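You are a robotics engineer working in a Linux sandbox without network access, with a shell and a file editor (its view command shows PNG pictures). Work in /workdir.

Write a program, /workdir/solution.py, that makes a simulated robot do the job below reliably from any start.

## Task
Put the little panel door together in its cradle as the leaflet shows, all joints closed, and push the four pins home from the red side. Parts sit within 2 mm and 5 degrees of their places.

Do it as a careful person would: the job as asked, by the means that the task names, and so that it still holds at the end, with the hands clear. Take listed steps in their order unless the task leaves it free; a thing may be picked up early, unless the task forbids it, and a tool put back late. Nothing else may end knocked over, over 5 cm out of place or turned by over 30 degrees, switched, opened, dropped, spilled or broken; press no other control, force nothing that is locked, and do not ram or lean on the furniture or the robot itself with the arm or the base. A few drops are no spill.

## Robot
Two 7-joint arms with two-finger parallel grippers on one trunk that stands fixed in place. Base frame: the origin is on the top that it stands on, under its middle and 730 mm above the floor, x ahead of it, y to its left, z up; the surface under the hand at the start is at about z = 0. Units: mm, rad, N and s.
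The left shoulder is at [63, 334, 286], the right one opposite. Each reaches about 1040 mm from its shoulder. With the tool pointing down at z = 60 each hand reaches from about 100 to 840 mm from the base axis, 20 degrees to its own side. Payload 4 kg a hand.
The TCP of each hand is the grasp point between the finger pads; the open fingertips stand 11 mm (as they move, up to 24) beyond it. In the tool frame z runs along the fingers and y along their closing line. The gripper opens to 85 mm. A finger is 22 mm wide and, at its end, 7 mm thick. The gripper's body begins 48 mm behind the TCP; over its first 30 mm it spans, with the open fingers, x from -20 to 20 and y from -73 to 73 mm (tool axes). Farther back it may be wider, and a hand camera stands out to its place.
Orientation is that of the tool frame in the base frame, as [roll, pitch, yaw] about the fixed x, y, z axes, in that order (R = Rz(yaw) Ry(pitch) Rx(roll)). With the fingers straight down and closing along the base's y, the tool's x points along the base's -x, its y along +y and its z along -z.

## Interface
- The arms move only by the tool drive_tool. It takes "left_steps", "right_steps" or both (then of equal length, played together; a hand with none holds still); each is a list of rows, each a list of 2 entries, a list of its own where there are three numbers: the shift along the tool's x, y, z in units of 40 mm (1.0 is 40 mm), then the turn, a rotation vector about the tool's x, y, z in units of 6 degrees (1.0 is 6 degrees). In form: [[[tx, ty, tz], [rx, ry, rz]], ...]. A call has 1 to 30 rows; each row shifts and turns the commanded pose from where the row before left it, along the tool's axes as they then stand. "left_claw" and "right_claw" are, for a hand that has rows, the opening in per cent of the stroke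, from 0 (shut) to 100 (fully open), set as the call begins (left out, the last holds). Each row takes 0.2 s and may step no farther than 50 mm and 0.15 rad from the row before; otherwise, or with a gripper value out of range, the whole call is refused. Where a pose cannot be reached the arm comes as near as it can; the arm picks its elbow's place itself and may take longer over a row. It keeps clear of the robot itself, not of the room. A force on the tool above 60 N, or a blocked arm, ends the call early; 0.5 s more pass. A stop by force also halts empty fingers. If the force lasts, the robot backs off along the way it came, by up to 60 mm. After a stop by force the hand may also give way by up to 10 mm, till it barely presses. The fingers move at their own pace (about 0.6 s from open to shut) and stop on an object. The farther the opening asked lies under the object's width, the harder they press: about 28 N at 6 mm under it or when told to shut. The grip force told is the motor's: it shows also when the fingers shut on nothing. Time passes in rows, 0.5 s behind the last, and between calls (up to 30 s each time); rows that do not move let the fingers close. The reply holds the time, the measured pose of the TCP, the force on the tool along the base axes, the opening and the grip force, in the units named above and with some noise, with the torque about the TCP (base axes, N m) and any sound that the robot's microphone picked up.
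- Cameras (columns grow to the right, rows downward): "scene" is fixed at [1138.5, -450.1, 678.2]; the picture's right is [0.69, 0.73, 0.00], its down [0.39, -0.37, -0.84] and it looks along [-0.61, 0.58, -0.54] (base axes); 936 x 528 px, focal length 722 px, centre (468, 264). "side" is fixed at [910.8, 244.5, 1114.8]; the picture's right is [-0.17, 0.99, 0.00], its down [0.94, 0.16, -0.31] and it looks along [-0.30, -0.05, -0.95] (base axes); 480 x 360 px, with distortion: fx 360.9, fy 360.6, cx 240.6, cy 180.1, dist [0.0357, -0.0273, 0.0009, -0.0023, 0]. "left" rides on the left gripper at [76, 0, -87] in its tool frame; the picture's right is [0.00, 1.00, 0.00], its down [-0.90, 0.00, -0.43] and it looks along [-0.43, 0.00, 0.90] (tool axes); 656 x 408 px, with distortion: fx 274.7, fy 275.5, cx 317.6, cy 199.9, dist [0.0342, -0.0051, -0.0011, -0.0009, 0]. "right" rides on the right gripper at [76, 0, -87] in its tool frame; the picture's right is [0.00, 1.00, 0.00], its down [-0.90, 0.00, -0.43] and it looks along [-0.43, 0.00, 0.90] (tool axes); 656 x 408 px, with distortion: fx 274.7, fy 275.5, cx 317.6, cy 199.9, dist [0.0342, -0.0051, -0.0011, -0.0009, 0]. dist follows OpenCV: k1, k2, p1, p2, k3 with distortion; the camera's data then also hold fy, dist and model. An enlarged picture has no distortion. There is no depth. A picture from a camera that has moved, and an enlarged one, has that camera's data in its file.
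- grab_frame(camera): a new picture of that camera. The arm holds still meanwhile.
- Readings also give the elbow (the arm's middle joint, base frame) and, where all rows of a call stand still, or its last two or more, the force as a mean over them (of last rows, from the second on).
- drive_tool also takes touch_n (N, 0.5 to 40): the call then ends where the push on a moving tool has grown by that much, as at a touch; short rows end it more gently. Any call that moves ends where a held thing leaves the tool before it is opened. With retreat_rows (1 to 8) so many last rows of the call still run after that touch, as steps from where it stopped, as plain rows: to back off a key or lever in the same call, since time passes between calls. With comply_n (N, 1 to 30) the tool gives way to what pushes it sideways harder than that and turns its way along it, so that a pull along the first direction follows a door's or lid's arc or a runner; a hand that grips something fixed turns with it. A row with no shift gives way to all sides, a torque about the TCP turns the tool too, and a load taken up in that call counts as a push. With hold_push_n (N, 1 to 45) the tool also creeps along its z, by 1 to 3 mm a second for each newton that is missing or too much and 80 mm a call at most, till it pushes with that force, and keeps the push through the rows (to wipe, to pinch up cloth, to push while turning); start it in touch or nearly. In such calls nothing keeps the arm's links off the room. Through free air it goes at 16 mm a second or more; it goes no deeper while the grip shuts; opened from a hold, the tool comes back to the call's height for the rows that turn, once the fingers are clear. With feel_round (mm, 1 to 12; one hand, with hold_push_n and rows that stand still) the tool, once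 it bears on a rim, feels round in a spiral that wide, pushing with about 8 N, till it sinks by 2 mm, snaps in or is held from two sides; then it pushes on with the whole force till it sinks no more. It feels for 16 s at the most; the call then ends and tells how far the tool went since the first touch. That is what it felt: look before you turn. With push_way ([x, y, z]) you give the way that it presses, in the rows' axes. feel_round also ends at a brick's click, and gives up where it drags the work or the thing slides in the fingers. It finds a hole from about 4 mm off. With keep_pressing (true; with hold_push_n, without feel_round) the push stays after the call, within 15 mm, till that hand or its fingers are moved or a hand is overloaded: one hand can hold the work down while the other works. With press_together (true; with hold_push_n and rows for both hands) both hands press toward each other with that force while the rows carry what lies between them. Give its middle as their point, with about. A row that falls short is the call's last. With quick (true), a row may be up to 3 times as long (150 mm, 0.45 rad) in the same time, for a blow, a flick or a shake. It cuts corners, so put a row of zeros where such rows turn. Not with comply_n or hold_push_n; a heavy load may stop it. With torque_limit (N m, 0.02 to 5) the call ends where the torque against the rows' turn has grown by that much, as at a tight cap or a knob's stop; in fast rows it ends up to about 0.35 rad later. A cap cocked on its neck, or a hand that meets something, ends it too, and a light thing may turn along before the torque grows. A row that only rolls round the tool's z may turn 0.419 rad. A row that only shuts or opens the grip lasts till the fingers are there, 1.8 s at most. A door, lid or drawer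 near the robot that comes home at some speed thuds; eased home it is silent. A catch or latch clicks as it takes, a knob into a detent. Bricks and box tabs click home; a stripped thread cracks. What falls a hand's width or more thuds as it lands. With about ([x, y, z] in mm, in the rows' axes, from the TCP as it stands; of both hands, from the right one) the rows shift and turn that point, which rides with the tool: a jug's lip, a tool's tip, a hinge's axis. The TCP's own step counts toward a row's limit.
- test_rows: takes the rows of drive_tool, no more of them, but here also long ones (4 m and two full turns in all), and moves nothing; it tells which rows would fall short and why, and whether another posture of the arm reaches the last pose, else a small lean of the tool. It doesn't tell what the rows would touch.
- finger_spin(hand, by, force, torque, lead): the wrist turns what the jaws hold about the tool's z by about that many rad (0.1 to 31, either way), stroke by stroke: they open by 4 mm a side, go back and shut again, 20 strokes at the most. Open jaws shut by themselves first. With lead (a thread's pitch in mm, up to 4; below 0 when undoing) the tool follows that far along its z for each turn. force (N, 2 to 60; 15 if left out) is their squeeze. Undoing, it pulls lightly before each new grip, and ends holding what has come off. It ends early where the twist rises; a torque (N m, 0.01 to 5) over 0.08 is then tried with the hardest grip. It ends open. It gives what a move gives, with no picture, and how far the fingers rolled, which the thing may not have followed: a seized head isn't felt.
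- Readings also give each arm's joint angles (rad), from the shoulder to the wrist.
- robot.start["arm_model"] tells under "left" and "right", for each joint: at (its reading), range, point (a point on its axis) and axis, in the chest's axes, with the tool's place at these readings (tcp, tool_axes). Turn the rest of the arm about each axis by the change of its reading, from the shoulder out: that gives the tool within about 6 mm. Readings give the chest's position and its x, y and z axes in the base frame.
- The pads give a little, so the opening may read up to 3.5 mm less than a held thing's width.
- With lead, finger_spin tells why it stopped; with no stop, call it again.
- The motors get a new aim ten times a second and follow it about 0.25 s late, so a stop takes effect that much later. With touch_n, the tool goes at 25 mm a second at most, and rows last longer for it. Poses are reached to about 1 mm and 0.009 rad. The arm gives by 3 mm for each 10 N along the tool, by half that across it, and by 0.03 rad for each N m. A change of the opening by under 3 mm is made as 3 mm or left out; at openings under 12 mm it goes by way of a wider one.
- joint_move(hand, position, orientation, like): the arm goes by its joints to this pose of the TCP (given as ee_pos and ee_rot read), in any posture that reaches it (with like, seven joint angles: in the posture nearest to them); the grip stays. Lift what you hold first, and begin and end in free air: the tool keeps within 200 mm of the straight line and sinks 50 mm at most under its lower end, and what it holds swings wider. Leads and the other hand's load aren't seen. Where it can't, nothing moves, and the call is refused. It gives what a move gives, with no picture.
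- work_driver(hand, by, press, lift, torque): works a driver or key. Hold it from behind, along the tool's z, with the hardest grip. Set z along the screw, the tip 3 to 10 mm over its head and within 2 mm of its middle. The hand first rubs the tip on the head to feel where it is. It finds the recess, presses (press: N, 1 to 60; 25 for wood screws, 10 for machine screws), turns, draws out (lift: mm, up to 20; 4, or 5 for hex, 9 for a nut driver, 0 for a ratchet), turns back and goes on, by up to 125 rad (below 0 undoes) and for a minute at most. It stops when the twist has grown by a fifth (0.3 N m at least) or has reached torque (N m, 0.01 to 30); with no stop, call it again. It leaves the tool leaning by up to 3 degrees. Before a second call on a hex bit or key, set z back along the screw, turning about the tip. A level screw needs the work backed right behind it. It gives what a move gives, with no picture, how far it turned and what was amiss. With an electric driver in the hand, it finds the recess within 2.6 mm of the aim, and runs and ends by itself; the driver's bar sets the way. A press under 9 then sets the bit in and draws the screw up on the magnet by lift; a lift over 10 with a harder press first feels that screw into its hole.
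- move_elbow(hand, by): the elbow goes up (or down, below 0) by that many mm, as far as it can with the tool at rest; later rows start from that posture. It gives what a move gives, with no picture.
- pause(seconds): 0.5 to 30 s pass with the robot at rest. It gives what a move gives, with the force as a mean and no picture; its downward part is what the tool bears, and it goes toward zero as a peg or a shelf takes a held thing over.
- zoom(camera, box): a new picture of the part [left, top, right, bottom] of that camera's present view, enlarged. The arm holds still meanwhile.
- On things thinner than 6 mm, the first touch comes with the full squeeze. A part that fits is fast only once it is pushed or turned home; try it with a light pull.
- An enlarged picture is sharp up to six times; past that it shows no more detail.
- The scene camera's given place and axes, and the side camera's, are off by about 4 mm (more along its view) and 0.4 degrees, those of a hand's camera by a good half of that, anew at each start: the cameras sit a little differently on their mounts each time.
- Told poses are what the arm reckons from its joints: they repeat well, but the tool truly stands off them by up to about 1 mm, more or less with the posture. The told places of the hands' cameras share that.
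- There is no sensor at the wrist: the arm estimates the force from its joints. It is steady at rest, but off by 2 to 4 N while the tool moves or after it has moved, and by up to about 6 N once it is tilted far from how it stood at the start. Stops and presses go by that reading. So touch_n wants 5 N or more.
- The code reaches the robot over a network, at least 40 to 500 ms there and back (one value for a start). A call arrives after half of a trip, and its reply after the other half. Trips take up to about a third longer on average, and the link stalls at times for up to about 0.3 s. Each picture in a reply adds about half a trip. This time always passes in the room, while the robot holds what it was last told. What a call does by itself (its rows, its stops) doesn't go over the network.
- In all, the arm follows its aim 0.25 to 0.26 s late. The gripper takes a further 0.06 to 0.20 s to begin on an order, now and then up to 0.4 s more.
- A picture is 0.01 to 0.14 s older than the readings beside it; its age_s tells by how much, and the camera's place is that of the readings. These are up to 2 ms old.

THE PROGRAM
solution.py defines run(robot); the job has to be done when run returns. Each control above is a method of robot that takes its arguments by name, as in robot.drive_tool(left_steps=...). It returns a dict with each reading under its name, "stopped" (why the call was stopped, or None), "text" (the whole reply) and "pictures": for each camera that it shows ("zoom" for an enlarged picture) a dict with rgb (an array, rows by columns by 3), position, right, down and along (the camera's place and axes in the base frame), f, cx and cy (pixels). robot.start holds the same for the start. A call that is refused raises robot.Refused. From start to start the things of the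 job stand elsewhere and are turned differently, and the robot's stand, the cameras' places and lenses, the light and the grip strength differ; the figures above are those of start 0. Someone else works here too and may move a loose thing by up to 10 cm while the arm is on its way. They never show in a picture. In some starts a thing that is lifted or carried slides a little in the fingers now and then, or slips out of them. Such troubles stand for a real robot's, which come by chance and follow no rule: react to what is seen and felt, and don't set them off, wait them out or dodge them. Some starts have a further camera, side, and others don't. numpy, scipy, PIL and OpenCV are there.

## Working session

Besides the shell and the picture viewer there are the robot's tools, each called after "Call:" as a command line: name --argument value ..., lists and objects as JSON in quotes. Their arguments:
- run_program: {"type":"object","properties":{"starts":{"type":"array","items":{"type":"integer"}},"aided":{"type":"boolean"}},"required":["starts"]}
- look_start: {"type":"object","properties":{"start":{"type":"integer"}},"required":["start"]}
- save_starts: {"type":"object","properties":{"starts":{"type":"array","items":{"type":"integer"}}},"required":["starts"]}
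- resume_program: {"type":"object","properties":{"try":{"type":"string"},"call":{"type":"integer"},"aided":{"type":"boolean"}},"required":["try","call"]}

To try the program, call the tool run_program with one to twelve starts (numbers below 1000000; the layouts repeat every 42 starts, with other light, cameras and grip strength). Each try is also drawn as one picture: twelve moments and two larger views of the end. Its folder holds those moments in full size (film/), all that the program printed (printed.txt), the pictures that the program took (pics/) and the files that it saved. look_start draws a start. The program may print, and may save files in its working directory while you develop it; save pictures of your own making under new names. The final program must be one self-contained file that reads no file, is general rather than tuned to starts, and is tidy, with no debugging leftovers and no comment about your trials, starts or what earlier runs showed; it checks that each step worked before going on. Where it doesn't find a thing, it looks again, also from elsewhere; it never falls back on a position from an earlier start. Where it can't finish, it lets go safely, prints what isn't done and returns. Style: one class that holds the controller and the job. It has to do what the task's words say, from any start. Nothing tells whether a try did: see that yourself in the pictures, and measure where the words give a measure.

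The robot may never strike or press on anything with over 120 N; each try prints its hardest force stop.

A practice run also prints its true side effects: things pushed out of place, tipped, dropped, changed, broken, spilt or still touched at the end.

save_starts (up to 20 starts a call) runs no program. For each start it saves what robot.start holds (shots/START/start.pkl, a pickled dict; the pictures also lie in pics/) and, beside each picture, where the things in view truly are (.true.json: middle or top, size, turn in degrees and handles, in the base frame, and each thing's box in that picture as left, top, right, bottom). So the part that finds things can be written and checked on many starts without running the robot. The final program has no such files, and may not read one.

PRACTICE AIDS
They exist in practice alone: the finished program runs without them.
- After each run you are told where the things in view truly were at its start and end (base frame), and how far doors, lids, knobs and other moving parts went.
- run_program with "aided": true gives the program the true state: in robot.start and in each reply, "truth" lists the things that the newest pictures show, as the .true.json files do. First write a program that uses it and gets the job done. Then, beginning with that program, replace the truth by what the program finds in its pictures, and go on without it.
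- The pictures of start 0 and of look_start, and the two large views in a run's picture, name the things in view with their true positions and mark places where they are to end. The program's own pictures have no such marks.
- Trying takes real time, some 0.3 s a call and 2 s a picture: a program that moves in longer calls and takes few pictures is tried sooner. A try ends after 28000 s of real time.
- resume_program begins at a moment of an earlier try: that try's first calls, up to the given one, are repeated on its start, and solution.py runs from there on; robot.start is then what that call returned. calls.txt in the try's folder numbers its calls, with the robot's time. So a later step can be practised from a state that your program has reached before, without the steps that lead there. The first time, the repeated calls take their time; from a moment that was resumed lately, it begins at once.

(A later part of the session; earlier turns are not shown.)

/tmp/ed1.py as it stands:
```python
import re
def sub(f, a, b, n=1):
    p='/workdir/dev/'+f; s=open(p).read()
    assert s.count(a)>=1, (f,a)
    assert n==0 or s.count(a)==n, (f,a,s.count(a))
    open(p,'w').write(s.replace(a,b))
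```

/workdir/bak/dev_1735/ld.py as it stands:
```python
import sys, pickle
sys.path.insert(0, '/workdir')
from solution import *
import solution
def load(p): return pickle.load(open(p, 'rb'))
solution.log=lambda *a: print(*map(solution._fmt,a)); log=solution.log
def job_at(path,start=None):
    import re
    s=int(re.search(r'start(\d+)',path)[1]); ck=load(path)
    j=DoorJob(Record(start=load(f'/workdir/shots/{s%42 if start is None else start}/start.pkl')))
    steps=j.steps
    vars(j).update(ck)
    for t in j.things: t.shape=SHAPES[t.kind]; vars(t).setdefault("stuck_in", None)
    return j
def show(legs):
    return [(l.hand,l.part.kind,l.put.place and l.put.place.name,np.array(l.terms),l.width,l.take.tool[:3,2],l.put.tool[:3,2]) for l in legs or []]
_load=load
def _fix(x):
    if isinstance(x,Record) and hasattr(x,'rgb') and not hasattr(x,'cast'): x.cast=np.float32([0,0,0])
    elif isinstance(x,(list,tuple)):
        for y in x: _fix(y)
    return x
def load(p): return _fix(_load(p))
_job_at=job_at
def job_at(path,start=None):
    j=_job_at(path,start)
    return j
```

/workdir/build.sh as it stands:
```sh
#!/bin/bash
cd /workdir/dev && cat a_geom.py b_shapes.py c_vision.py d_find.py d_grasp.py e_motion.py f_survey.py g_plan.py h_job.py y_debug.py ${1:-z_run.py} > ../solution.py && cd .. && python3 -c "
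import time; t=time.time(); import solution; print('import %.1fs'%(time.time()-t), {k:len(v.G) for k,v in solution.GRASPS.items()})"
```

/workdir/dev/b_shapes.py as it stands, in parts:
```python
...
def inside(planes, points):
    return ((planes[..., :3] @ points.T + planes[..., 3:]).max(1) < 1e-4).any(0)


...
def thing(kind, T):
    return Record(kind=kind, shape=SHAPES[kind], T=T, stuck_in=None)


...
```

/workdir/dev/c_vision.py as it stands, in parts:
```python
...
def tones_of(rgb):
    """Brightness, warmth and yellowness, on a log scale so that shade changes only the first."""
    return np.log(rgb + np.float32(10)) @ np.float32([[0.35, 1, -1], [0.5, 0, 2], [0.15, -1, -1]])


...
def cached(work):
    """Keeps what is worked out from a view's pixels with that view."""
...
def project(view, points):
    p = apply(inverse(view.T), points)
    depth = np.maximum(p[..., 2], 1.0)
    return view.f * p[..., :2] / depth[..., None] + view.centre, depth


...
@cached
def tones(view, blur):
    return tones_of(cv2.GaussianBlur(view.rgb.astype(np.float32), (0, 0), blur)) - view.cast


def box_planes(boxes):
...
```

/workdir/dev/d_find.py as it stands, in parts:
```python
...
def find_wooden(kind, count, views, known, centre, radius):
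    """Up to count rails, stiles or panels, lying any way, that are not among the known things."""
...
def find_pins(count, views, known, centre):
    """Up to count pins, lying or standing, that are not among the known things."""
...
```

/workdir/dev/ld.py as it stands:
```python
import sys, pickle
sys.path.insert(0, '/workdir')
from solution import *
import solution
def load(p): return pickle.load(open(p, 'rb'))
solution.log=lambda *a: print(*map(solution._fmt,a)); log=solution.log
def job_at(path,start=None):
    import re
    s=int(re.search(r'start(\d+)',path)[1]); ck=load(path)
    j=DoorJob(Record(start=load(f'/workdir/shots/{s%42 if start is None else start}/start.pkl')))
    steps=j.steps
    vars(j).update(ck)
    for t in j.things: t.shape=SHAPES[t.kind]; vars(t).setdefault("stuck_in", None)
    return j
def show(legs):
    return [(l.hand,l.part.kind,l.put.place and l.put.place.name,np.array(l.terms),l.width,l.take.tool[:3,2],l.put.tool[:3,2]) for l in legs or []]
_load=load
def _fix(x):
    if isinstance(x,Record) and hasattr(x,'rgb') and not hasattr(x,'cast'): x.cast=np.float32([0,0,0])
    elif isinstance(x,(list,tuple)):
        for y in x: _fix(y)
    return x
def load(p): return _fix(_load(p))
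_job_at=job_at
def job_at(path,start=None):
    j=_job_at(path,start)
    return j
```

```bash
cd /workdir; free -m; dmesg 2>/dev/null | tail -5; cat /sys/fs/cgroup/memory.max /sys/fs/cgroup/memory.peak /sys/fs/cgroup/memory.events 2>/dev/null; df -h /workdir | tail -1; grep -nE "found pin|gone|search|hover pin|PLAN.*pin" runs/038_start28/log.txt | head -24 | cut -c1-160; ls runs/038_start28/*.pkl | grep -E "board|search" | head -12; sed -n '/^def distinct/,$p' dev/d_find.py
```

```text
               total        used        free      shared  buff/cache   available
Mem:            3984         415        2755          13        1087        3568
Swap:              0           0           0
/dev/vda        252G   43G   39G  53% /
13:32 found pin [677.1 -278.2 7.9] 0.72 110.08 0.69
14:32 found pin [577.0 -201.8 15.4] 0.68 101.18 0.58
15:32 found pin [656.3 44.7 25.3] 0.69 82.46 0.77
16:32 search right [563.6 -96.8 0.0] Counter({'rail': 3, 'panel': 2, 'pin': 1})
18:43 search right [558.8 -256.9 0.1] Counter({'rail': 3, 'panel': 2, 'pin': 1})
20:49 search right [374.6 -59.1 0.1] Counter({'rail': 3, 'panel': 2, 'pin': 1})
22:55 search right [754.4 -70.4 0.1] Counter({'rail': 3, 'panel': 2, 'pin': 1})
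24:59 search left [570.2 127.4 0.0] Counter({'rail': 3, 'panel': 2, 'pin': 1})
94:167 search left [451.5 446.9 0.0] Counter({'rail': 1, 'pin': 1})
177:303 search right [497.8 -183.3 0.0] Counter({'rail': 1, 'pin': 1})
179:314 gone pin [576.6 -201.3 15.5]
184:318 found pin [585.3 -223.6 16.3] 0.67 137.19 0.67
302:456 PLAN first lower pin ((left first lower pin [0.2 0.3 0.8] 15 [0.8 0.4 -0.5] [0.2 -0.5 -0.8])) 0.80 991.80
303:460 hover pin [0.5 0.0 -0.3][-3.0 1.5 -0.2] 0.81 77.36 0.71
305:463 hover pin [0.2 -0.3 -0.4][-0.1 0.3 -0.3] 0.85 77.25 0.84
332:500 PLAN second lower pin ((right None [0.1 1.3 1.5] 15 [0.0 -0.0 -1.0] [0.0 -0.0 -1.0]) (left second lower pin [2.2 2.0 0.9] 15 [-0.2 -0.5 -0.9] [-0.2 -0.5
333:505 hover pin [-0.5 -0.9 -0.5][0.6 0.1 -0.6] 0.75 82.49 0.74
335:508 hover pin [-0.7 -0.7 -0.5][3.4 0.3 -0.3] 0.72 82.67 0.76
343:533 hover pin [1.6 -1.4 -0.4][-0.5 0.4 0.1] 0.80 77.19 0.19
345:536 hover pin [-0.3 -0.4 -0.4][-0.4 0.4 -0.1] 0.79 76.00 0.14
349:543 search right [418.6 -8.7 0.0] Counter({'pin': 2})
351:557 found pin [505.5 -28.6 16.3] 0.72 125.93 0.39
352:557 found pin [570.1 -262.8 7.0] 0.60 37.41 0.63
354:557 PLAN second lower pin ((left second lower pin [2.2 2.7 0.9] 15 [0.1 -0.5 -0.9] [-0.2 -0.5 -0.8])) 0.80 1189.30
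runs/038_start28/board_032.pkl
runs/038_start28/board_084.pkl
runs/038_start28/search_043.pkl
runs/038_start28/search_049.pkl
runs/038_start28/search_055.pkl
runs/038_start28/search_059.pkl
runs/038_start28/search_066.pkl
runs/038_start28/search_1023.pkl
runs/038_start28/search_1040.pkl
runs/038_start28/search_1047.pkl
runs/038_start28/search_1074.pkl
runs/038_start28/search_1101.pkl
def distinct(form, poses, scores, most, gap):
    """The best poses that lie at least gap mm from each better one."""
    poses = poses[np.argsort(-scores)[:3000]]
    tips = form.boxes[:, :3, 3].mean(0) + np.diag(np.abs(form.corners).max(0))
    marks = np.stack([apply(poses @ same, tips) for same in form.same], 1)
    left, chosen = np.arange(len(poses)), []
    while len(left) and len(chosen) < most:
        chosen.append(left[0])
        left = left[np.linalg.norm(marks[left] - marks[left[0], 0], axis=-1).max(-1).min(-1) > gap]
    return poses[chosen]


STANDING = freedom((3, 3, 0.4), (0.1, 0.1, 1.2))
NUDGED = [freedom((shift, shift, rise), (0.1, 0.1, shift / 5)) for shift, rise in ((1.5, 0.7), (2.5, 2.5), (7, 1.5))]
LANDMARK_EDGES = {"cradle": (RED, [((0, -45, 40), X, 130), ((0, -65, 40), X, 130)]),
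                  "leaflet": (PAPER, [((0, -96, 1), X, 210), ((0, 55, 263), X, 210)])}
LANDMARK_EDGES["rail board"] = LANDMARK_EDGES["stile board"] = (
    GREY, [((s * 125, 0, 9), Y, 155) for s in (-1, 1)] + [((0, s * 155, 9), X, 125) for s in (-1, 1)])


def find_standing(kind, views, known):
    """A thing that stands on the table: its best pose with one of its level edges on an edge in a picture."""
    colour, edges = LANDMARK_EDGES[kind]
    poses = [np.zeros((0, 4, 4))]
    for view, (middle, way, half) in product(views, edges):
        look = rays(view, segments_beside(view, colour, 60))
        ends = view.T[:3, 3] + look * (middle[2] - view.T[2, 3]) / np.minimum(look[..., 2:], -1e-3)
        for a, b in ends:
            slack = half - np.linalg.norm(b - a) / 2
            if -10 < slack < 0.7 * half and np.linalg.norm(a) < 1300:
                yaw = np.arctan2(*(b - a)[1::-1]) - np.arctan2(way[1], way[0]) + np.array([[0], [np.pi]])
                R, shift = axis_turn(Z, yaw), np.arange(-slack - 10, slack + 11, 8)[:, None]
                poses.append(pose(R, (a + b) / 2 + shift * unit(b - a) - R @ middle).reshape(-1, 4, 4))
    poses, form, screens = np.concatenate(poses), SHAPES[kind], boxes_of(known)
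    best = Record(score=-np.inf)
    poses = distinct(form, poses, rough_scores(form, poses, views, 90, 2.5), 10, 25)
    for T in [*poses, *poses[:3] @ pose(turn(np.pi * Z))]:
        found = thing(kind, T)
        fit([found], views, screens, freedom((8, 8, 0.4), (0.1, 0.1, 2)), (4, 3, 2))
        share, amount = edge_support([found], views, screens, 2.5)
        found.share, found.amount, found.colour = share, amount, colour_support(found, views, screens)
        found.score = (share - 0.4 + 0.3 * found.colour) * np.sqrt(amount)
        if found.score > best.score and clearance(boxes_of([found]), screens) > -6:
            best = found
    return best


def lines_in_space(views, colour, centre, radius, screens, most):
    """Straight edges of things of this colour round centre, matched between views, as the points at their ends."""
    looks = [rays(view, segments_beside(view, colour, 140)) for view in views]
    lines = [np.zeros((0, 2, 3))]
    for (one, a), (other, b) in combinations(zip(views, looks), 2):
        eye, base = one.T[:3, 3], other.T[:3, 3] - one.T[:3, 3]
        normals, own = unit(np.cross(b[:, 0], b[:, 1])), unit(np.cross(a[:, 0], a[:, 1]))
        i, j = np.nonzero(np.abs(own @ normals.T) < np.cos(7 * DEG))
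        rate = np.einsum("nkc,nc->nk", a[i], normals[j])
        ends = eye + a[i] * ((normals[j] @ base)[:, None] / np.where(np.abs(rate) < 1e-6, 1e-6, rate))[..., None]
        run = b[j, 1] - b[j, 0]
        at = np.einsum("nkc,nc->nk", unit(ends - eye - base) - b[j, :1], run) / (run ** 2).sum(1)[:, None]
        overlap = np.minimum(at.max(1), 1) - np.maximum(at.min(1), 0)
        length = np.linalg.norm(ends[:, 1] - ends[:, 0], axis=1)
        lines.append(ends[(overlap > 0.6 * np.minimum(np.ptp(at, axis=1), 1)) & (length > 28) & (length < 285)
                          & (ends[..., 2].min(1) > -4) & (ends[..., 2].max(1) < 260)
                          & (np.linalg.norm(ends.mean(1) - centre, axis=1) < radius)])
    lines = np.concatenate(lines)
    points = lines[:, :1] + np.linspace(0.05, 0.95, 9)[:, None] * (lines[:, 1:] - lines[:, :1])
    taken = inside(box_planes(grown(screens, 2.0)), points.reshape(-1, 3)).reshape(-1, 9).mean(1)
    lines, points = lines[taken < 0.6], points[taken < 0.6]
    length, score = np.linalg.norm(lines[:, 1] - lines[:, 0], axis=1), np.zeros(len(lines))
    for view in views:
        uv = project(view, points)[0]
        score += np.maximum(on_edges(view, uv, uv[:, -1:] - uv[:, :1], 1.0).mean(1), 0) ** 2
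    left, chosen = np.argsort(-score * np.minimum(length, 110) ** 0.3), []
    while len(left) and len(chosen) < most:
        a, b = lines[left[0]]
        chosen.append(left[0])
        left = left[np.linalg.norm(np.cross(lines[left] - a, unit(b - a)), axis=-1).max(1) > 3.5]
    return lines[chosen]


# The axis along which a part's long edges run, half their length, and how far they lie from its middle.
LONG_EDGES = {"stile": [(X, 135, 18, 9)], "end rail": [(Z, RAIL_BODY, 18, 9)],
              "panel": [(Z, 62.5, 47.5, 2.6), (X, 46, 66, 1.5)]}
INTERLOCK = 11.0    # how far one part may seem to reach into another, as a tenon does that lies in a groove


def poses_on_lines(form, edge, lines, views):
    """Poses of a part that put this edge of it on one of the lines."""
    axis, half, wide, thick = edge
    slack = half - np.linalg.norm(lines[:, 1] - lines[:, 0], axis=1) / 2
    lines, slack = lines[slack > -8], np.maximum(slack[slack > -8], 0) + 3
    way = unit(lines[:, 1] - lines[:, 0])
    rolls = pose(axis_turn(Z, np.linspace(0, 2 * np.pi, int(wide * 4 / 3), endpoint=False)))
    corners = np.concatenate([rolls @ pose(frame(axis, Y).T, (wide, side, 0)) for side in (-thick, thick)])
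    poses = pose(frame(way, Z + 1e-3 * X), lines.mean(1))[:, None] @ corners
    score = rough_scores(form, poses.reshape(-1, 4, 4), views, 40).reshape(poses.shape[:2])
    poses = np.take_along_axis(poses, np.argsort(-score)[:, :4, None, None], 1)
    poses = np.concatenate([np.zeros((0, 4, 4, 4))] + [shifted(T, np.arange(-s, s, 4)[:, None, None] * w)
                                                      for T, s, w in zip(poses, slack, way)]).reshape(-1, 4, 4)
    return poses[apply(poses, form.corners)[..., 2].min(1) > -7]


def variants(part):
    """What the part might also be, as far as its outer size tells."""
    if part.kind == "panel":
        return [thing("panel", part.T)]
    if part.kind == "stile":
        return [thing("stile", part.T @ pose(turn(angle * X))) for angle in (0, np.pi)]
    return [thing("centre rail", part.T)] + [thing("end rail", part.T @ pose(turn(angle * Z))) for angle in (0, np.pi)]


def judge(part, views, screens, within=1.2):
    """Scores a part that has been fitted: the edges that it explains, less those that it lacks."""
    part.share, part.amount = edge_support([part], views, screens, within)
    part.colour = colour_support(part, views, screens)
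    part.score = (part.share - 0.42 + 0.25 * min(part.colour - 0.4, 0.1)) * part.amount
    return part.score


def loose(part, shift, reach):
    """The freedom to shift by that much and to turn till the part's far points have moved by reach."""
    size = np.abs(part.shape.corners).max(0)
    return freedom(shift, np.minimum(reach / DEG / np.hypot(size[[1, 2, 0]], size[[2, 0, 1]]), 8), part.T[:3, :3])


def best_variant(part, views, screens):
    """Makes the part the variant that fits best."""
    options = variants(part)
    for option in options:
        fit([option], views, screens, loose(option, 1.5, 1.5), (1.5, 1.0))
        judge(option, views, screens)
    vars(part).update(vars(max(options, key=lambda option: option.score)))


def tones_on(part, view, screens, rows, normal):
    """The tones along those rows of points on a face of the part that the view shows, and how well it shows them."""
    points = rows.reshape(-1, 3)
    shown = np.zeros(len(points), bool)
    shown[in_sight(view, part, points + 0.3 * normal, screens, ~shown)] = True
    shown = shown.reshape(len(rows), -1).all(1)
    facing = unit(apply(inverse(part.T), view.T[:3, 3]) - points.mean(0)) @ normal
    if facing < 0.2 or shown.mean() < 0.25:
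        return np.zeros(rows.shape), 0.0
    uv, depth = project(view, apply(part.T, rows[shown]))
    sharp = np.clip(6 * facing * view.f / depth.mean() - 2, 0, 5) / 5
    return tones(view, 0.6)[pixels(view, uv)], sharp * min(2 * shown.mean(), 1)


def groove_sign(part, views, screens, face, along):
    """The evidence for a groove in the face with this middle: across it, the tone does not change evenly."""
    across, sign = np.linspace(-6.5, 6.5, 14), 0.0
    for view in views:
        tone, sure = tones_on(part, view, screens, face + along[:, None] + across[:, None] * Y, unit(face))
        profile = np.median(tone - tone.mean(1, keepdims=True), axis=0) * (1, 0.7, 0.7)
        uneven = profile - profile.mean(0) - np.outer(across, across @ profile) / (across @ across)
        sign += sure * np.clip((np.sqrt(uneven.var(0).sum()) - 0.047) / 0.015, -1, 1)
    return sign


def hole_sign(part, views, screens):
    """The evidence for holes in a rail's tenons: their middles differ in tone from both sides."""
    sign = 0.0
    for view, side, end in product(views, (1, -1), (1, -1)):
        hole = np.array((0, 2.8 * side, 71 * end))
        beside = circle(hole, 0.5, Y, 8)
        rows = np.stack([circle(hole, 1.6, Y, 8), beside + 7 * X, beside - 7 * X], 1)
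        tone, sure = tones_on(part, view, screens, rows, side * Y)
        step = np.linalg.norm(np.median(tone[:, 1:] - tone[:, :1], axis=0), axis=-1).min()
        sign += 0.5 * sure * np.clip((step - 0.2) / 0.1, -1, 1)
    return sign


def identify(part, views, screens):
    """The variant of a stile or rail that its grooves and holes point to, and by how much it leads."""
    if part.kind == "stile":
        along = np.r_[-100:-18:6, 20:101:6][:, None] * X
        signs = [groove_sign(part, views, screens, s * 18 * Z, along) for s in (1, -1)]
        pattern = [(1, -1), (-1, 1)]
    else:
        signs = [groove_sign(part, views, screens, s * 18 * X, np.r_[-52:53:4][:, None] * Z) for s in (1, -1)]
        signs.append(hole_sign(part, views, screens))
        pattern = [(1, 1, -1), (1, -1, 1), (-1, 1, 1)]
    odds = np.array(pattern) @ np.tanh(np.array(signs) / 2)
    return variants(part)[odds.argmax()], np.diff(np.sort(odds))[-1]


def revise(part, variant):
    """Makes the part that variant of itself; tells whether this changes it."""
    changed = variant.kind != part.kind or apart(variant.T, part.T)[1] > 1
    if changed:
        vars(part).update(vars(variant))
    return changed


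def hidden_support(part, views, known):
    """How much of the known things' outline shows in the pictures, though the part would hide it if it were there."""
    near = [t for t in known if clearance(boxes_of([part]), boxes_of([t]), 150) < 120]
    others = [t for t in known if not among(t, near)]
    free, screened = (np.prod(edge_support(near, views, boxes_of(screens), 1.2, 1)) for screens in (others, others + [part]))
    return free - screened


def find_wooden(kind, count, views, known, centre, radius):
    """Up to count rails, stiles or panels, lying any way, that are not among the known things."""
    found, form = [], SHAPES[kind]
    for _ in range(count + 1):
        screens = np.concatenate([ROOM[:1], boxes_of(known + found)])
        lines = lines_in_space(views, form.spot_colours[0], centre, radius, screens[1:], 70)
        poses = np.concatenate([poses_on_lines(form, edge, lines, views) for edge in LONG_EDGES[kind]])
        poses = poses[clearance(placed(poses, form.boxes[:1]), screens, 1) > -INTERLOCK]
        tried = [thing(kind, T) for T in distinct(form, poses, rough_scores(form, poses, views), 16, 12)]
        for part in tried:
            fit([part], views, screens, loose(part, 3, 3), (2, 1.3))
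            judge(part, views, screens)
        before = len(found)
        for part in sorted(tried, key=lambda part: -part.score):
            screens = np.concatenate([ROOM[:1], boxes_of(known + found)])
            if len(found) == count or part.share < 0.35 or clearance(boxes_of([part])[:1], screens) < -INTERLOCK:
                continue
            for shift in (5, 2):
                fit([part], views, screens, loose(part, shift, shift), (2, 1.3))
                best_variant(part, views, screens)
            needed = 0.68 if len(found) > before else 0.62 if clearance(boxes_of([part]), screens) < -3.5 else 0.55
            if (part.share > needed and part.share + 0.4 * part.colour > 0.72 and part.amount > 50
                    and clearance(boxes_of([part])[:1], screens) > -INTERLOCK
                    and hidden_support(part, views, known + found) < 0.35 * part.share * part.amount):
                found.append(part)
        if len(found) in (before, count):
            break
    return found


@cached
def red_spots(view):
    """The middles and areas, in pixels, of the view's red patches."""
    _, warm, yellow = np.moveaxis(tones(view, 1.0), -1, 0)
    red = (warm - yellow) / 2
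    mask = np.uint8((yellow < np.median(yellow) - 0.25) & (red > 0.4) & (yellow < -0.4 * red))
    _, _, stats, middles = cv2.connectedComponentsWithStats(cv2.morphologyEx(mask, cv2.MORPH_OPEN, np.ones((3, 3))))
    return middles[1:], stats[1:, cv2.CC_STAT_AREA]


def red_heads(views, known, centre):
    """Points round centre where a pin's head may be: at red patches of its size, and all over the cradle's red label."""
    def reddest(points, most):
        points = points[~inside(box_planes(grown(boxes_of(known), 2)), points)]
        votes = sum((colour_maps(view)[RED][pixels(view, uv)] + 0.5) * in_frame(view, uv)
                    for view in views for uv in project(view, points)[:1])
        order = np.argsort(-votes)
        return points[order[(votes[order] > 0.5) & (np.linalg.norm(points[order] - centre, axis=1) < 450)][:most]]

    heads = [np.zeros((0, 3))]
    for view, height in product(views, (7.5, 16.5, 38, 47)):
        middles, areas = red_spots(view)
        look = rays(view, middles)
        far = (height - view.T[2, 3]) / np.minimum(look[:, 2], -1e-3)
        size = areas * (far / view.f) ** 2 * np.abs(look @ view.T[:3, 2]) ** 3
        heads.append((view.T[:3, 3] + look * far[:, None])[(size > 70) & (size < 1100) & (far < 800)])
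    cradle = next(t for t in known if t.kind == "cradle")
    label = apply(cradle.T, list(product(range(-145, 146, 5), range(-68, -29, 5), [47.5])))
    return np.r_[reddest(np.concatenate(heads), 60), reddest(label, 300)]


def best_pin(poses, views, screens):
    """The pin that fits best, starting from these poses."""
    tried = [thing("pin", T) for T in poses]
    for part, shift in product(tried, (3, 1.5)):
        fit([part], views, screens, loose(part, shift, shift), (2, 1.3))
        judge(part, views, screens)
    return max(tried, key=lambda part: part.score)


def reversed_pin(pin, views, screens):
    """The best fit of the pin with its shaft at the other end of its head."""
    head, across = apply(pin.T, PIN_HEAD), unit(np.cross(Z + 0.01 * X, pin.T[:3, 2]))
    return best_pin(pose(turn(np.outer(np.pi + np.r_[0, 0.4, -0.4], across)), head) @ shifted(pin.T, -head), views, screens)


def turned_round(part, views, screens):
    """Corrects a pin that the views clearly show to lie the other way round; tells whether they do."""
    if part.kind != "pin":
        return False
    same, other = thing("pin", part.T), reversed_pin(part, views, screens)
    return other.score > judge(same, views, screens) + 6 and other.share > max(same.share, 0.7) and revise(part, other)


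def find_pins(count, views, known, centre):
    """Up to count pins, lying or standing, that are not among the known things."""
    form, heads, found = SHAPES["pin"], red_heads(views, known, centre), []
    yaw = np.arange(24) * 15 * DEG
    turns = np.concatenate([frame(turn(yaw[:, None] * Z) @ (np.cos(tip) * X + np.sin(tip) * Z), Z)
                            for tip in (0, 0.3, -0.4)] + [[np.eye(3), turn(np.pi * X)]])
    poses = (pose(turns, heads[:, None]) @ pose(p=-PIN_HEAD)).reshape(-1, 4, 4)
    scores = rough_scores(form, poses, views, 60)
    for _ in range(count + 4):
        screens = np.concatenate([ROOM[:1], boxes_of(known + found)])
        free = clearance(placed(poses, form.boxes), screens, 1) > -7
        poses, scores = poses[free], scores[free]
        if len(found) == count or not len(poses):
            break
        near = np.linalg.norm(apply(poses, [PIN_HEAD])[:, 0] - apply(poses[scores.argmax()], PIN_HEAD), axis=1) < 14
        starts = []
        for T in poses[near][np.argsort(-scores[near])]:
            if len(starts) < 5 and all(T[:3, 2] @ other[:3, 2] < 0.9 for other in starts):
                starts.append(T)
        best, poses, scores = best_pin(starts, views, screens), poses[~near], scores[~near]
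        best = max(best, reversed_pin(best, views, screens), key=lambda part: part.score)
        core = np.linspace(4, 20, 5)[:, None] * Z
        alone = all(np.linalg.norm(apply(best.T, core) - apply(other.T, core)[:, None], axis=-1).min() > 12
                    for other in known + found if other.kind == "pin")
        if (best.share > 0.58 and best.colour > (0.55 if best.T[2, 3] > BASE_TOP else 0.25) and best.amount > 30
                and alone and clearance(boxes_of([best]), screens) > -6):
            found.append(best)
    return found


def find_panels(board, views, known):
    """The panels in the board's stands that are not among the known things."""
    found, screens = [], boxes_of(known)
    for at in PANEL_STANDS:
        panel = thing("panel", board.T @ pose(p=at) @ PANEL_IN_STAND)
        if clearance(boxes_of([panel]), boxes_of([t for t in known if t.kind == "panel"])) > 0:
            fit([panel], views, screens, freedom(1, (2, 1, 1), panel.T[:3, :3]))
            judge(panel, views, screens)
            log("panel", panel.share, panel.amount, panel.colour)
            if panel.share > 0.48 and panel.colour > -0.2 and panel.amount > 30:
                found.append(panel)
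    return found
```

```bash
cd /workdir; cat > /tmp/v28.py <<'E'
exec(open('/workdir/dev/ld.py').read())
import sys
ims=[]
for f,p in (('038_start28/board_032',(465,-181,37)),('038_start28/search_682',(465,-181,37))):
    d=load('/workdir/runs/%s.pkl'%f); views=d[0]
    row=[]
    for v in views[-6:]:
        uv,dep=project(v,np.array(p,float)); r=int(50*v.f/dep)
        im=cv2.getRectSubPix(v.rgb,(2*r,2*r),tuple(map(float,uv))); row.append(cv2.resize(im,(300,300),interpolation=cv2.INTER_CUBIC))
    while len(row)<6: row.append(0*row[0])
    ims.append(np.hstack(row))
d=load('/workdir/runs/038_start36/search_043.pkl'); row=[]
for v in d[0][-6:]:
    uv,dep=project(v,np.array((690,-17,24.))); r=int(50*v.f/dep)
    im=cv2.getRectSubPix(v.rgb,(2*r,2*r),tuple(map(float,uv))); row.append(cv2.resize(im,(300,300),interpolation=cv2.INTER_CUBIC))
ims.append(np.hstack(row))
cv2.imwrite('/tmp/v28.png',np.vstack(ims)[...,::-1])
E
python3 /tmp/v28.py; sed -n '/^def colour_maps/,/^def colour_support/p' dev/d_find.py; sed -n 1,30p dev/d_find.py
```

```text
def colour_maps(view):
    """For each colour, how well each pixel agrees with it, from -1 to 1."""
    _, warm, yellow = np.moveaxis(tones(view, 1.0), -1, 0)
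    agree, table = np.zeros((7,) + warm.shape, np.float32), np.percentile(warm, 60)
    agree[OAK] = np.minimum((yellow - 0.13) / 0.06, (warm - 0.3) / 0.1)
    agree[OAK] = np.where(view.rgb[..., 1] > 215, np.maximum(agree[OAK], (yellow - 0.02) / 0.06), agree[OAK])
    agree[BEECH] = np.maximum(np.minimum((yellow - 0.02) / 0.08, (warm - 0.2) / 0.15), (view.rgb[..., 1] - 235.0) / 15)
    agree[GREY] = (table - 0.2 - warm) / 0.1
    agree[PAPER] = 0.45    # it takes the colour of whatever light falls on it
    agree[RED] = np.minimum((-0.2 - yellow) / 0.08, (-0.25 * warm - yellow) / 0.08)
    agree[WALNUT] = np.minimum((0.05 - yellow) / 0.06, (warm - 0.2) / 0.15)
    return np.tanh(agree)


@cached
def edge_maps(view, blur):
    """For each of twelve directions, how much nearer each pixel is to such an edge than those round it."""
    image = tones(view, 0.8) * np.float32([1, 0.7, 0.7])
    gx, gy = cv2.Sobel(image, -1, 1, 0) / 4, cv2.Sobel(image, -1, 0, 1) / 4
    xx, xy, yy = (gx * gx).sum(-1), (gx * gy).sum(-1), (gy * gy).sum(-1)
    angle, strength = 0.5 * np.arctan2(2 * xy, xx - yy), np.sqrt(np.hypot(2 * xy, xx - yy))
    ridge = cv2.Canny(*(np.int16(1000 * strength * f(angle)) for f in (np.cos, np.sin)), 30, 50, L2gradient=True) > 0
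    sure = ridge * strength ** 2 / (strength ** 2 + 0.09 ** 2)
    maps = []
    for k in range(12):
        edges = np.float32(sure * np.exp(-(wrap(2 * angle - k * np.pi / 6) / 0.5) ** 2))
        near = np.minimum(cv2.GaussianBlur(edges, (0, 0), blur) * 2.5 * blur, 1)
        maps.append(np.float16(near - cv2.blur(near, (31, 31))))
    return np.array(maps)


def on_edges(view, uv, run, blur=1.5):
    direction = np.rint(np.arctan2(run[..., 1], run[..., 0]) * 12 / np.pi + 6).astype(int) % 12
    return edge_maps(view, blur)[(direction, *pixels(view, uv))] * in_frame(view, uv)


@cached
def segments(view):
    """The straight edges of a view, as the pixels at their ends, the longest first."""
    image, detector = tones(view, 0.5), cv2.createLineSegmentDetector(quant=1.5)
    found = [detector.detect(np.uint8(np.clip(128 + (image - np.median(image, (0, 1))) @ mix, 0, 255)))[0]
             for mix in ((80, 0, 0), (0, 110, 110))]
    ends = np.concatenate([np.zeros((0, 1, 4))] + [f for f in found if f is not None]).reshape(-1, 2, 2)
    length = np.linalg.norm(ends[:, 1] - ends[:, 0], axis=1)
    return ends[np.argsort(-length)[:(length > 16).sum()]]


def segments_beside(view, colour, most):
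    """The longest straight edges that have this colour on one side."""
    ends = segments(view)
    run = ends[:, 1] - ends[:, 0]
    along = ends[:, :1] + np.linspace(0.1, 0.9, 7)[:, None] * run[:, None]
    side = 3 * unit(run)[:, None, ::-1] * (-1, 1)
    agree = [colour_maps(view)[colour][pixels(view, along + s * side)].mean(1) for s in (-1, 1)]
    return ends[np.maximum(*agree) > -0.05][:most]


def rough_scores(form, poses, views, count=70, blur=1.5):
    """How well the pictures bear out a thing of this shape at each pose, whatever may hide it."""
    rng = np.random.default_rng(0)
    odds = form.span * form.convex
    k = rng.choice(len(odds), min(count, np.count_nonzero(odds)), replace=False, p=odds / odds.sum())
    s = slice(0, count // 2)
    score, poses = np.zeros(len(poses)), poses.astype(np.float32)
    for view, first in product(views, range(0, len(poses), 4000)):
        M = inverse(view.T) @ poses[first:first + 4000]
        eye = inverse(M)[:, :3, 3]

        def pixel(points):
            p = apply(M, points)
            return view.f * p[..., :2] / np.maximum(p[..., 2:], 1) + view.centre

        def facing(normals, points):
            return eye @ normals.T > (normals * points).sum(1)

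        uv, spots = pixel(form.points[k]), pixel(form.spots[s])
        shown = facing(form.normals[k, 0], form.points[k]) | facing(form.normals[k, 1], form.points[k])
        edges = shown * on_edges(view, uv, pixel(form.points[k] + form.along[k]) - uv, blur)
        agree = colour_maps(view)[(form.spot_colours[s], *pixels(view, spots))] * in_frame(view, spots)
        score[first:first + 4000] += edges.mean(1) + 0.4 * (agree * facing(form.spot_normals[s], form.spots[s])).mean(1)
    return score / len(views)


def colour_support(part, views, screens):


# ---------------------------------------------------------------- finding things

@cached
def colour_maps(view):
    """For each colour, how well each pixel agrees with it, from -1 to 1."""
    _, warm, yellow = np.moveaxis(tones(view, 1.0), -1, 0)
    agree, table = np.zeros((7,) + warm.shape, np.float32), np.percentile(warm, 60)
    agree[OAK] = np.minimum((yellow - 0.13) / 0.06, (warm - 0.3) / 0.1)
    agree[OAK] = np.where(view.rgb[..., 1] > 215, np.maximum(agree[OAK], (yellow - 0.02) / 0.06), agree[OAK])
    agree[BEECH] = np.maximum(np.minimum((yellow - 0.02) / 0.08, (warm - 0.2) / 0.15), (view.rgb[..., 1] - 235.0) / 15)
    agree[GREY] = (table - 0.2 - warm) / 0.1
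    agree[PAPER] = 0.45    # it takes the colour of whatever light falls on it
    agree[RED] = np.minimum((-0.2 - yellow) / 0.08, (-0.25 * warm - yellow) / 0.08)
    agree[WALNUT] = np.minimum((0.05 - yellow) / 0.06, (warm - 0.2) / 0.15)
    return np.tanh(agree)


@cached
def edge_maps(view, blur):
    """For each of twelve directions, how much nearer each pixel is to such an edge than those round it."""
    image = tones(view, 0.8) * np.float32([1, 0.7, 0.7])
    gx, gy = cv2.Sobel(image, -1, 1, 0) / 4, cv2.Sobel(image, -1, 0, 1) / 4
    xx, xy, yy = (gx * gx).sum(-1), (gx * gy).sum(-1), (gy * gy).sum(-1)
    angle, strength = 0.5 * np.arctan2(2 * xy, xx - yy), np.sqrt(np.hypot(2 * xy, xx - yy))
    ridge = cv2.Canny(*(np.int16(1000 * strength * f(angle)) for f in (np.cos, np.sin)), 30, 50, L2gradient=True) > 0
    sure = ridge * strength ** 2 / (strength ** 2 + 0.09 ** 2)
    maps = []
    for k in range(12):
```

View /tmp/v28.png

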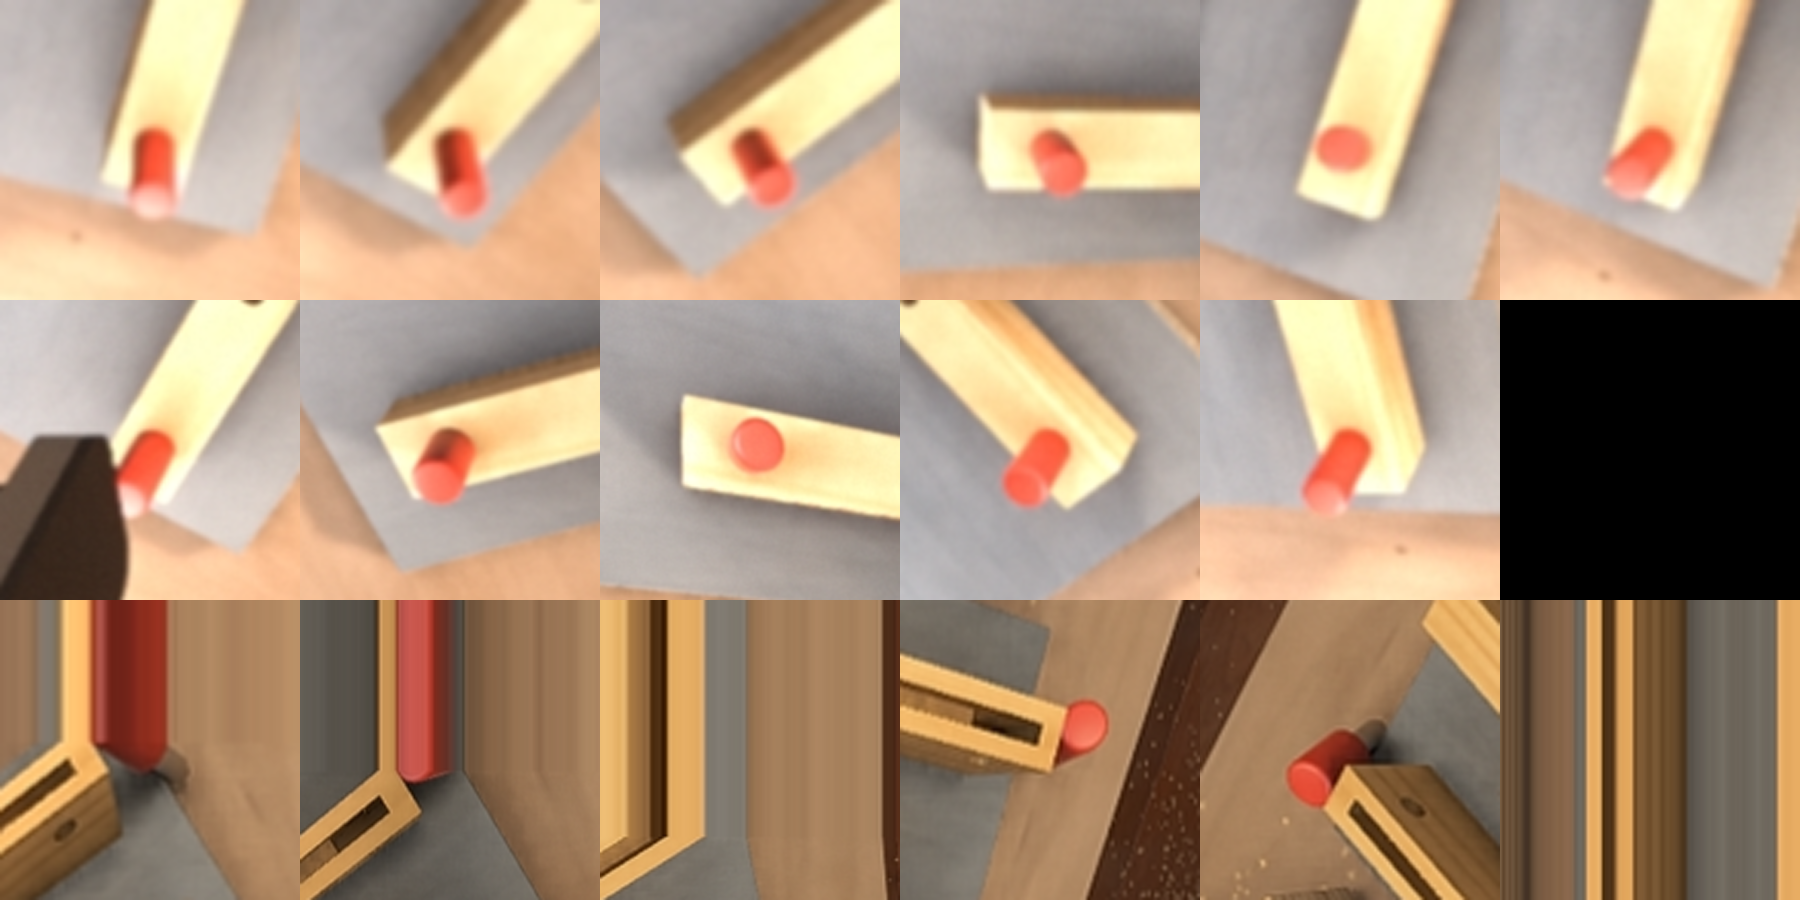

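```bash
cd /workdir; sed -n '/^def clearance/,/^def grown/p' dev/b_shapes.py | head -60; sed -n 1,60p dev/a_geom.py; cat > /tmp/mem2.py <<'E'
exec(open('/workdir/dev/ld.py').read())
import tracemalloc,time
views,things,spot=load('/workdir/runs/038_start36/search_050.pkl'); known=[thing(*t) for t in things]
find_wooden('stile',1,views,known,spot,450)
tracemalloc.start()
def wrap_(name):
    f=getattr(solution,name)
    def g(*a,**k):
        b=tracemalloc.get_traced_memory()[0]; tracemalloc.reset_peak(); r=f(*a,**k); p=tracemalloc.get_traced_memory()[1]-b
        if p>25e6: print(name,p//1000000,[getattr(x,'shape',None) for x in a])
        return r
    setattr(solution,name,g)
for n in ('inside','clearance','rough_scores','apply','lines_in_space','poses_on_lines','distinct','blocked','snap'): wrap_(n)
find_wooden('stile',1,views,known,spot,450);find_wooden('end rail',1,views,known,spot,450); find_pins(1,views,known,spot)
E
python3 /tmp/mem2.py
```

```text
def clearance(moving, fixed, cap=25.0):
    """For each set of boxes in moving (..., n, 4, 4), its least gap to the fixed boxes, at most cap."""
    flat = moving.reshape(-1, 4, 4)
    gaps = np.full(len(flat), float(cap))
    middles, size = flat[:, :3, 3].copy(), np.linalg.norm(flat[:, 3, :3], axis=1)
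    if len(flat):
        low, high = (middles - size[:, None]).min(0), (middles + size[:, None]).max(0)
        fixed = fixed[separation(fixed, np.broadcast_to(box(*zip(low, high)), fixed.shape)) < cap]
    for B in fixed:
        outside = np.maximum(np.abs((middles - B[:3, 3]) @ B[:3, :3]) - B[3, :3], 0)
        near = np.nonzero(np.einsum("nc,nc->n", outside, outside) < (size + np.maximum(gaps, 0.01)) ** 2)[0]
        if len(near):
            gaps[near] = np.minimum(gaps[near], separation(flat[near], np.broadcast_to(B, (len(near), 4, 4))))
    return gaps.reshape(moving.shape[:-2]).min(-1)


# ---------------------------------------------------------------- the robot's body

def fingertip(opening):
    """How far the fingertips stand beyond the TCP."""
    return np.sqrt(57 ** 2 - (opening / 2 - 6) ** 2) - 33


def finger_boxes(opening):
    w, tip = opening / 2, fingertip(opening)
    boxes = []
    for s in (-1, 1):
        knee = (0, s * (56 + 0.22 * w), -65 - 0.54 * w)
        boxes += [box(11, (s * w, s * (w + 7)), (tip - 38, tip)),
                  box(8, (s * (w + 7), s * (w + 13.5)), (tip - 40, tip - 7)),
                  box(15, (s * (w + 1.5), s * (w + 34)), (tip - 58, tip - 38)),
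                  bar((0, s * (w + 7.5), tip - 48), (0, s * 13, -86), Y, 19.5, 6),
                  bar((0, s * (w + 27), tip - 48), knee, Y, 15, 8),
                  bar((0, s * 30, -88), np.array(knee) + (0, s * 6, -4), Y, 15, 9)]
    return np.array(boxes)


HAND_BODY = grown([box(15, 42, (-104, -49)), box(36, 36, (-146, -102)), box((-57, -30), 18, (-121, -83)),
                   box((64, 100), 17, (-118, -83)), box((36, 70), 8, (-129, -104)),
                   box((36, 80), 42, (-166, -140)), box(41, 41, (-355, -146))], 3)
NO_BOXES = np.zeros((0, 4, 4))
ROOM = np.array([box(3000, 3000, (-200, 0)), box(75, 75, (0, 140)), box((-150, 35), 45, (140, 900)),
                 box((5, 115), (275, 385), (0, 350)), box((5, 115), (-385, -275), (0, 350))])


def wall(start, way, distance, height=2000):
    """A box over all that lies farther than distance from start, that way."""
    return bar(start + distance * way, start + (distance + 500) * way, Z, 2000, height)


def hand_boxes(opening):
    return np.concatenate([finger_boxes(opening), HAND_BODY])


def link_boxes(arm, q):
    """Boxes round the upper arm, from where it has left the shoulder, and round the forearm."""
    _, points, axes = forward(arm, q)
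    ends = points[..., 2:4, :], points[..., [3, 5], :]
    way = unit(ends[1] - ends[0])
    return bar(ends[0] - [[85], [45]] * way, ends[1] + 45 * way, axes[..., 3:4, :], 54, 54)
"""Assembles the little panel door in its cradle and pins it from the red side.

Lengths are in mm, angles in rad, poses are 4 x 4 matrices in the robot's base frame.
"""
from collections import Counter
from contextlib import contextmanager, nullcontext
from itertools import chain, combinations, product
from types import SimpleNamespace as Record

import cv2
import numpy as np
from scipy.sparse.csgraph import dijkstra
from scipy.spatial import ConvexHull
from scipy.spatial.transform import Rotation

X, Y, Z = np.eye(3)
DEG = np.pi / 180
HANDS = ("left", "right")


# ---------------------------------------------------------------- poses

def unit(v):
    v = np.asarray(v, float)
    return v / np.maximum(np.linalg.norm(v, axis=-1, keepdims=True), 1e-12)


def turn(rotvec):
    return Rotation.from_rotvec(rotvec).as_matrix()


def turn_of(R):
    return Rotation.from_matrix(R).as_rotvec()


def pose(R=None, p=(0, 0, 0)):
    R = np.eye(3) if R is None else np.asarray(R, float)
    p = np.asarray(p, float)
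    T = np.zeros(np.broadcast_shapes(R.shape[:-2], p.shape[:-1]) + (4, 4))
    T[..., :3, :3], T[..., :3, 3], T[..., 3, 3] = R, p, 1
    return T


def inverse(T):
    R = np.swapaxes(T[..., :3, :3], -1, -2)
    return pose(R, -(R @ T[..., :3, 3:])[..., 0])


def apply(T, points):
    return np.asarray(points, float) @ np.swapaxes(T[..., :3, :3], -1, -2) + (
        T[:3, 3] if T.ndim == 2 else T[..., None, :3, 3])


def trued(T):
    """T with the rounding errors of its rotation taken out."""
    return pose(Rotation.from_matrix(T[:3, :3]).as_matrix(), T[:3, 3])


def shifted(T, v):
    return pose(T[..., :3, :3], T[..., :3, 3] + v)
inside 440 [(26, 6, 4), (176562, 3)]
inside 440 [(26, 6, 4), (176562, 3)]
```

```bash
cd /workdir; cat > /tmp/e.py <<'E'
exec(open('/tmp/ed1.py').read())
sub('b_shapes.py','''    return ((planes[..., :3] @ points.T + planes[..., 3:]).max(1) < 1e-4).any(0)''','''    return np.any([(piece[:, :3] @ points.T + piece[:, 3:]).max(0) < 1e-4 for piece in planes], axis=0)''')
sub('c_vision.py','''@cached
def tones(view, blur):
    return tones_of(cv2.GaussianBlur(view.rgb.astype(np.float32), (0, 0), blur)) - view.cast
''','''def blurred_tones(view, blur):
    return tones_of(cv2.GaussianBlur(view.rgb.astype(np.float32), (0, 0), blur)) - view.cast


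tones = cached(blurred_tones)
''')
sub('d_find.py','tones(view, 1.0)','blurred_tones(view, 1.0)',2)
sub('d_find.py','tones(view, 0.8)','blurred_tones(view, 0.8)')
sub('d_find.py','tones(view, 0.5)','blurred_tones(view, 0.5)')
sub('d_find.py','    return np.tanh(agree)\n','    return np.float16(np.tanh(agree))\n')
E
python3 /tmp/e.py; ./build.sh; python3 /tmp/mem.py; grep -n "colour_maps" dev/[c-h]_*.py; grep -n "def edge_maps" -B2 dev/d_find.py; cat dev/rg.py
```

```text
import 1.8s {'stile': 752, 'end rail': 1092, 'centre rail': 546, 'panel': 104, 'pin': 710}
import (90, 97)
load (96, 97) (412, 656, 3) 9
[] (235, 235) 6.683455228805542
0 (305, 304) 4.892288684844971
{('red_spots', ()): 0, ('colour_maps', ()): 3695, ('edge_maps', (1.5,)): 6334, ('blurred_tones', (0.6,)): 3167, ('segments', ()): 13, ('edge_maps', (1.0,)): 6334}
(187, 304)
[('left', 'end rail', None, array([0.09, 1.07, 1.11]), 36.0, array([-0.04,  0.14, -0.99]), array([ 0.,  0., -1.])), ('left', 'end rail', 'second end rail', array([0.03, 1.7 , 0.97]), 36.0, array([ 0.87, -0.02, -0.5 ]), array([ 0.5 ,  0.  , -0.87]))] (187, 304) 1.2733922004699707
dev/d_find.py:6:def colour_maps(view):
dev/d_find.py:59:    agree = [colour_maps(view)[colour][pixels(view, along + s * side)].mean(1) for s in (-1, 1)]
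dev/d_find.py:84:        agree = colour_maps(view)[(form.spot_colours[s], *pixels(view, spots))] * in_frame(view, spots)
dev/d_find.py:96:        agree.append(colour_maps(view)[(form.spot_colours[keep], *pixels(view, uv))])
dev/d_find.py:346:        votes = sum((colour_maps(view)[RED][pixels(view, uv)] + 0.5) * in_frame(view, uv)
19-
20-@cached
21:def edge_maps(view, blur):
from ld import *
import glob,time
solution.log=lambda *a:None
for d in sorted(glob.glob('/workdir/runs/03[24]_*'))[int(sys.argv[1])::2]:
    cks=sorted(glob.glob(d+'/ck_*.pkl'),key=lambda f:int(f.split('_')[-1][:-4]))
    if not cks or '031_start44' in d: continue
    ref=load(cks[0])['things']; out=[]
    for f,kind,n,bk in zip(sorted(glob.glob(d+'/board_*.pkl')),('stile','end rail'),(2,3),('stile board','rail board')):
        vs,th=load(f); known=[thing(*t) for t in th]; b=[t for t in known if t.kind==bk][0]
        if n==3: P=find_panels(b,vs,known); known+=P; out.append('P'+','.join('%.2f'%p.share for p in P))
        F=find_wooden(kind,n,vs,known,b.T[:3,3],450)
        for p in F: out.append('%.2f/%.0f'%(p.share,min(apart(p.T,r.T)[0] for r in ref if family(r.kind)==family(kind))))
        if len(F)<n: out.append('MISSING '+kind)
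        if n==2:
            known+=F; F=find_pins(4,vs,known,b.T[:3,3]); out.append('pins %d %.2f'%(len(F),min([p.share for p in F]+[1])))
    print(d[-11:],*out,'| was searched' if any(int(g.split('_')[-1][:-4])<int(cks[0].split('_')[-1][:-4]) for g in glob.glob(d+'/search_*')) else '',flush=True)
```

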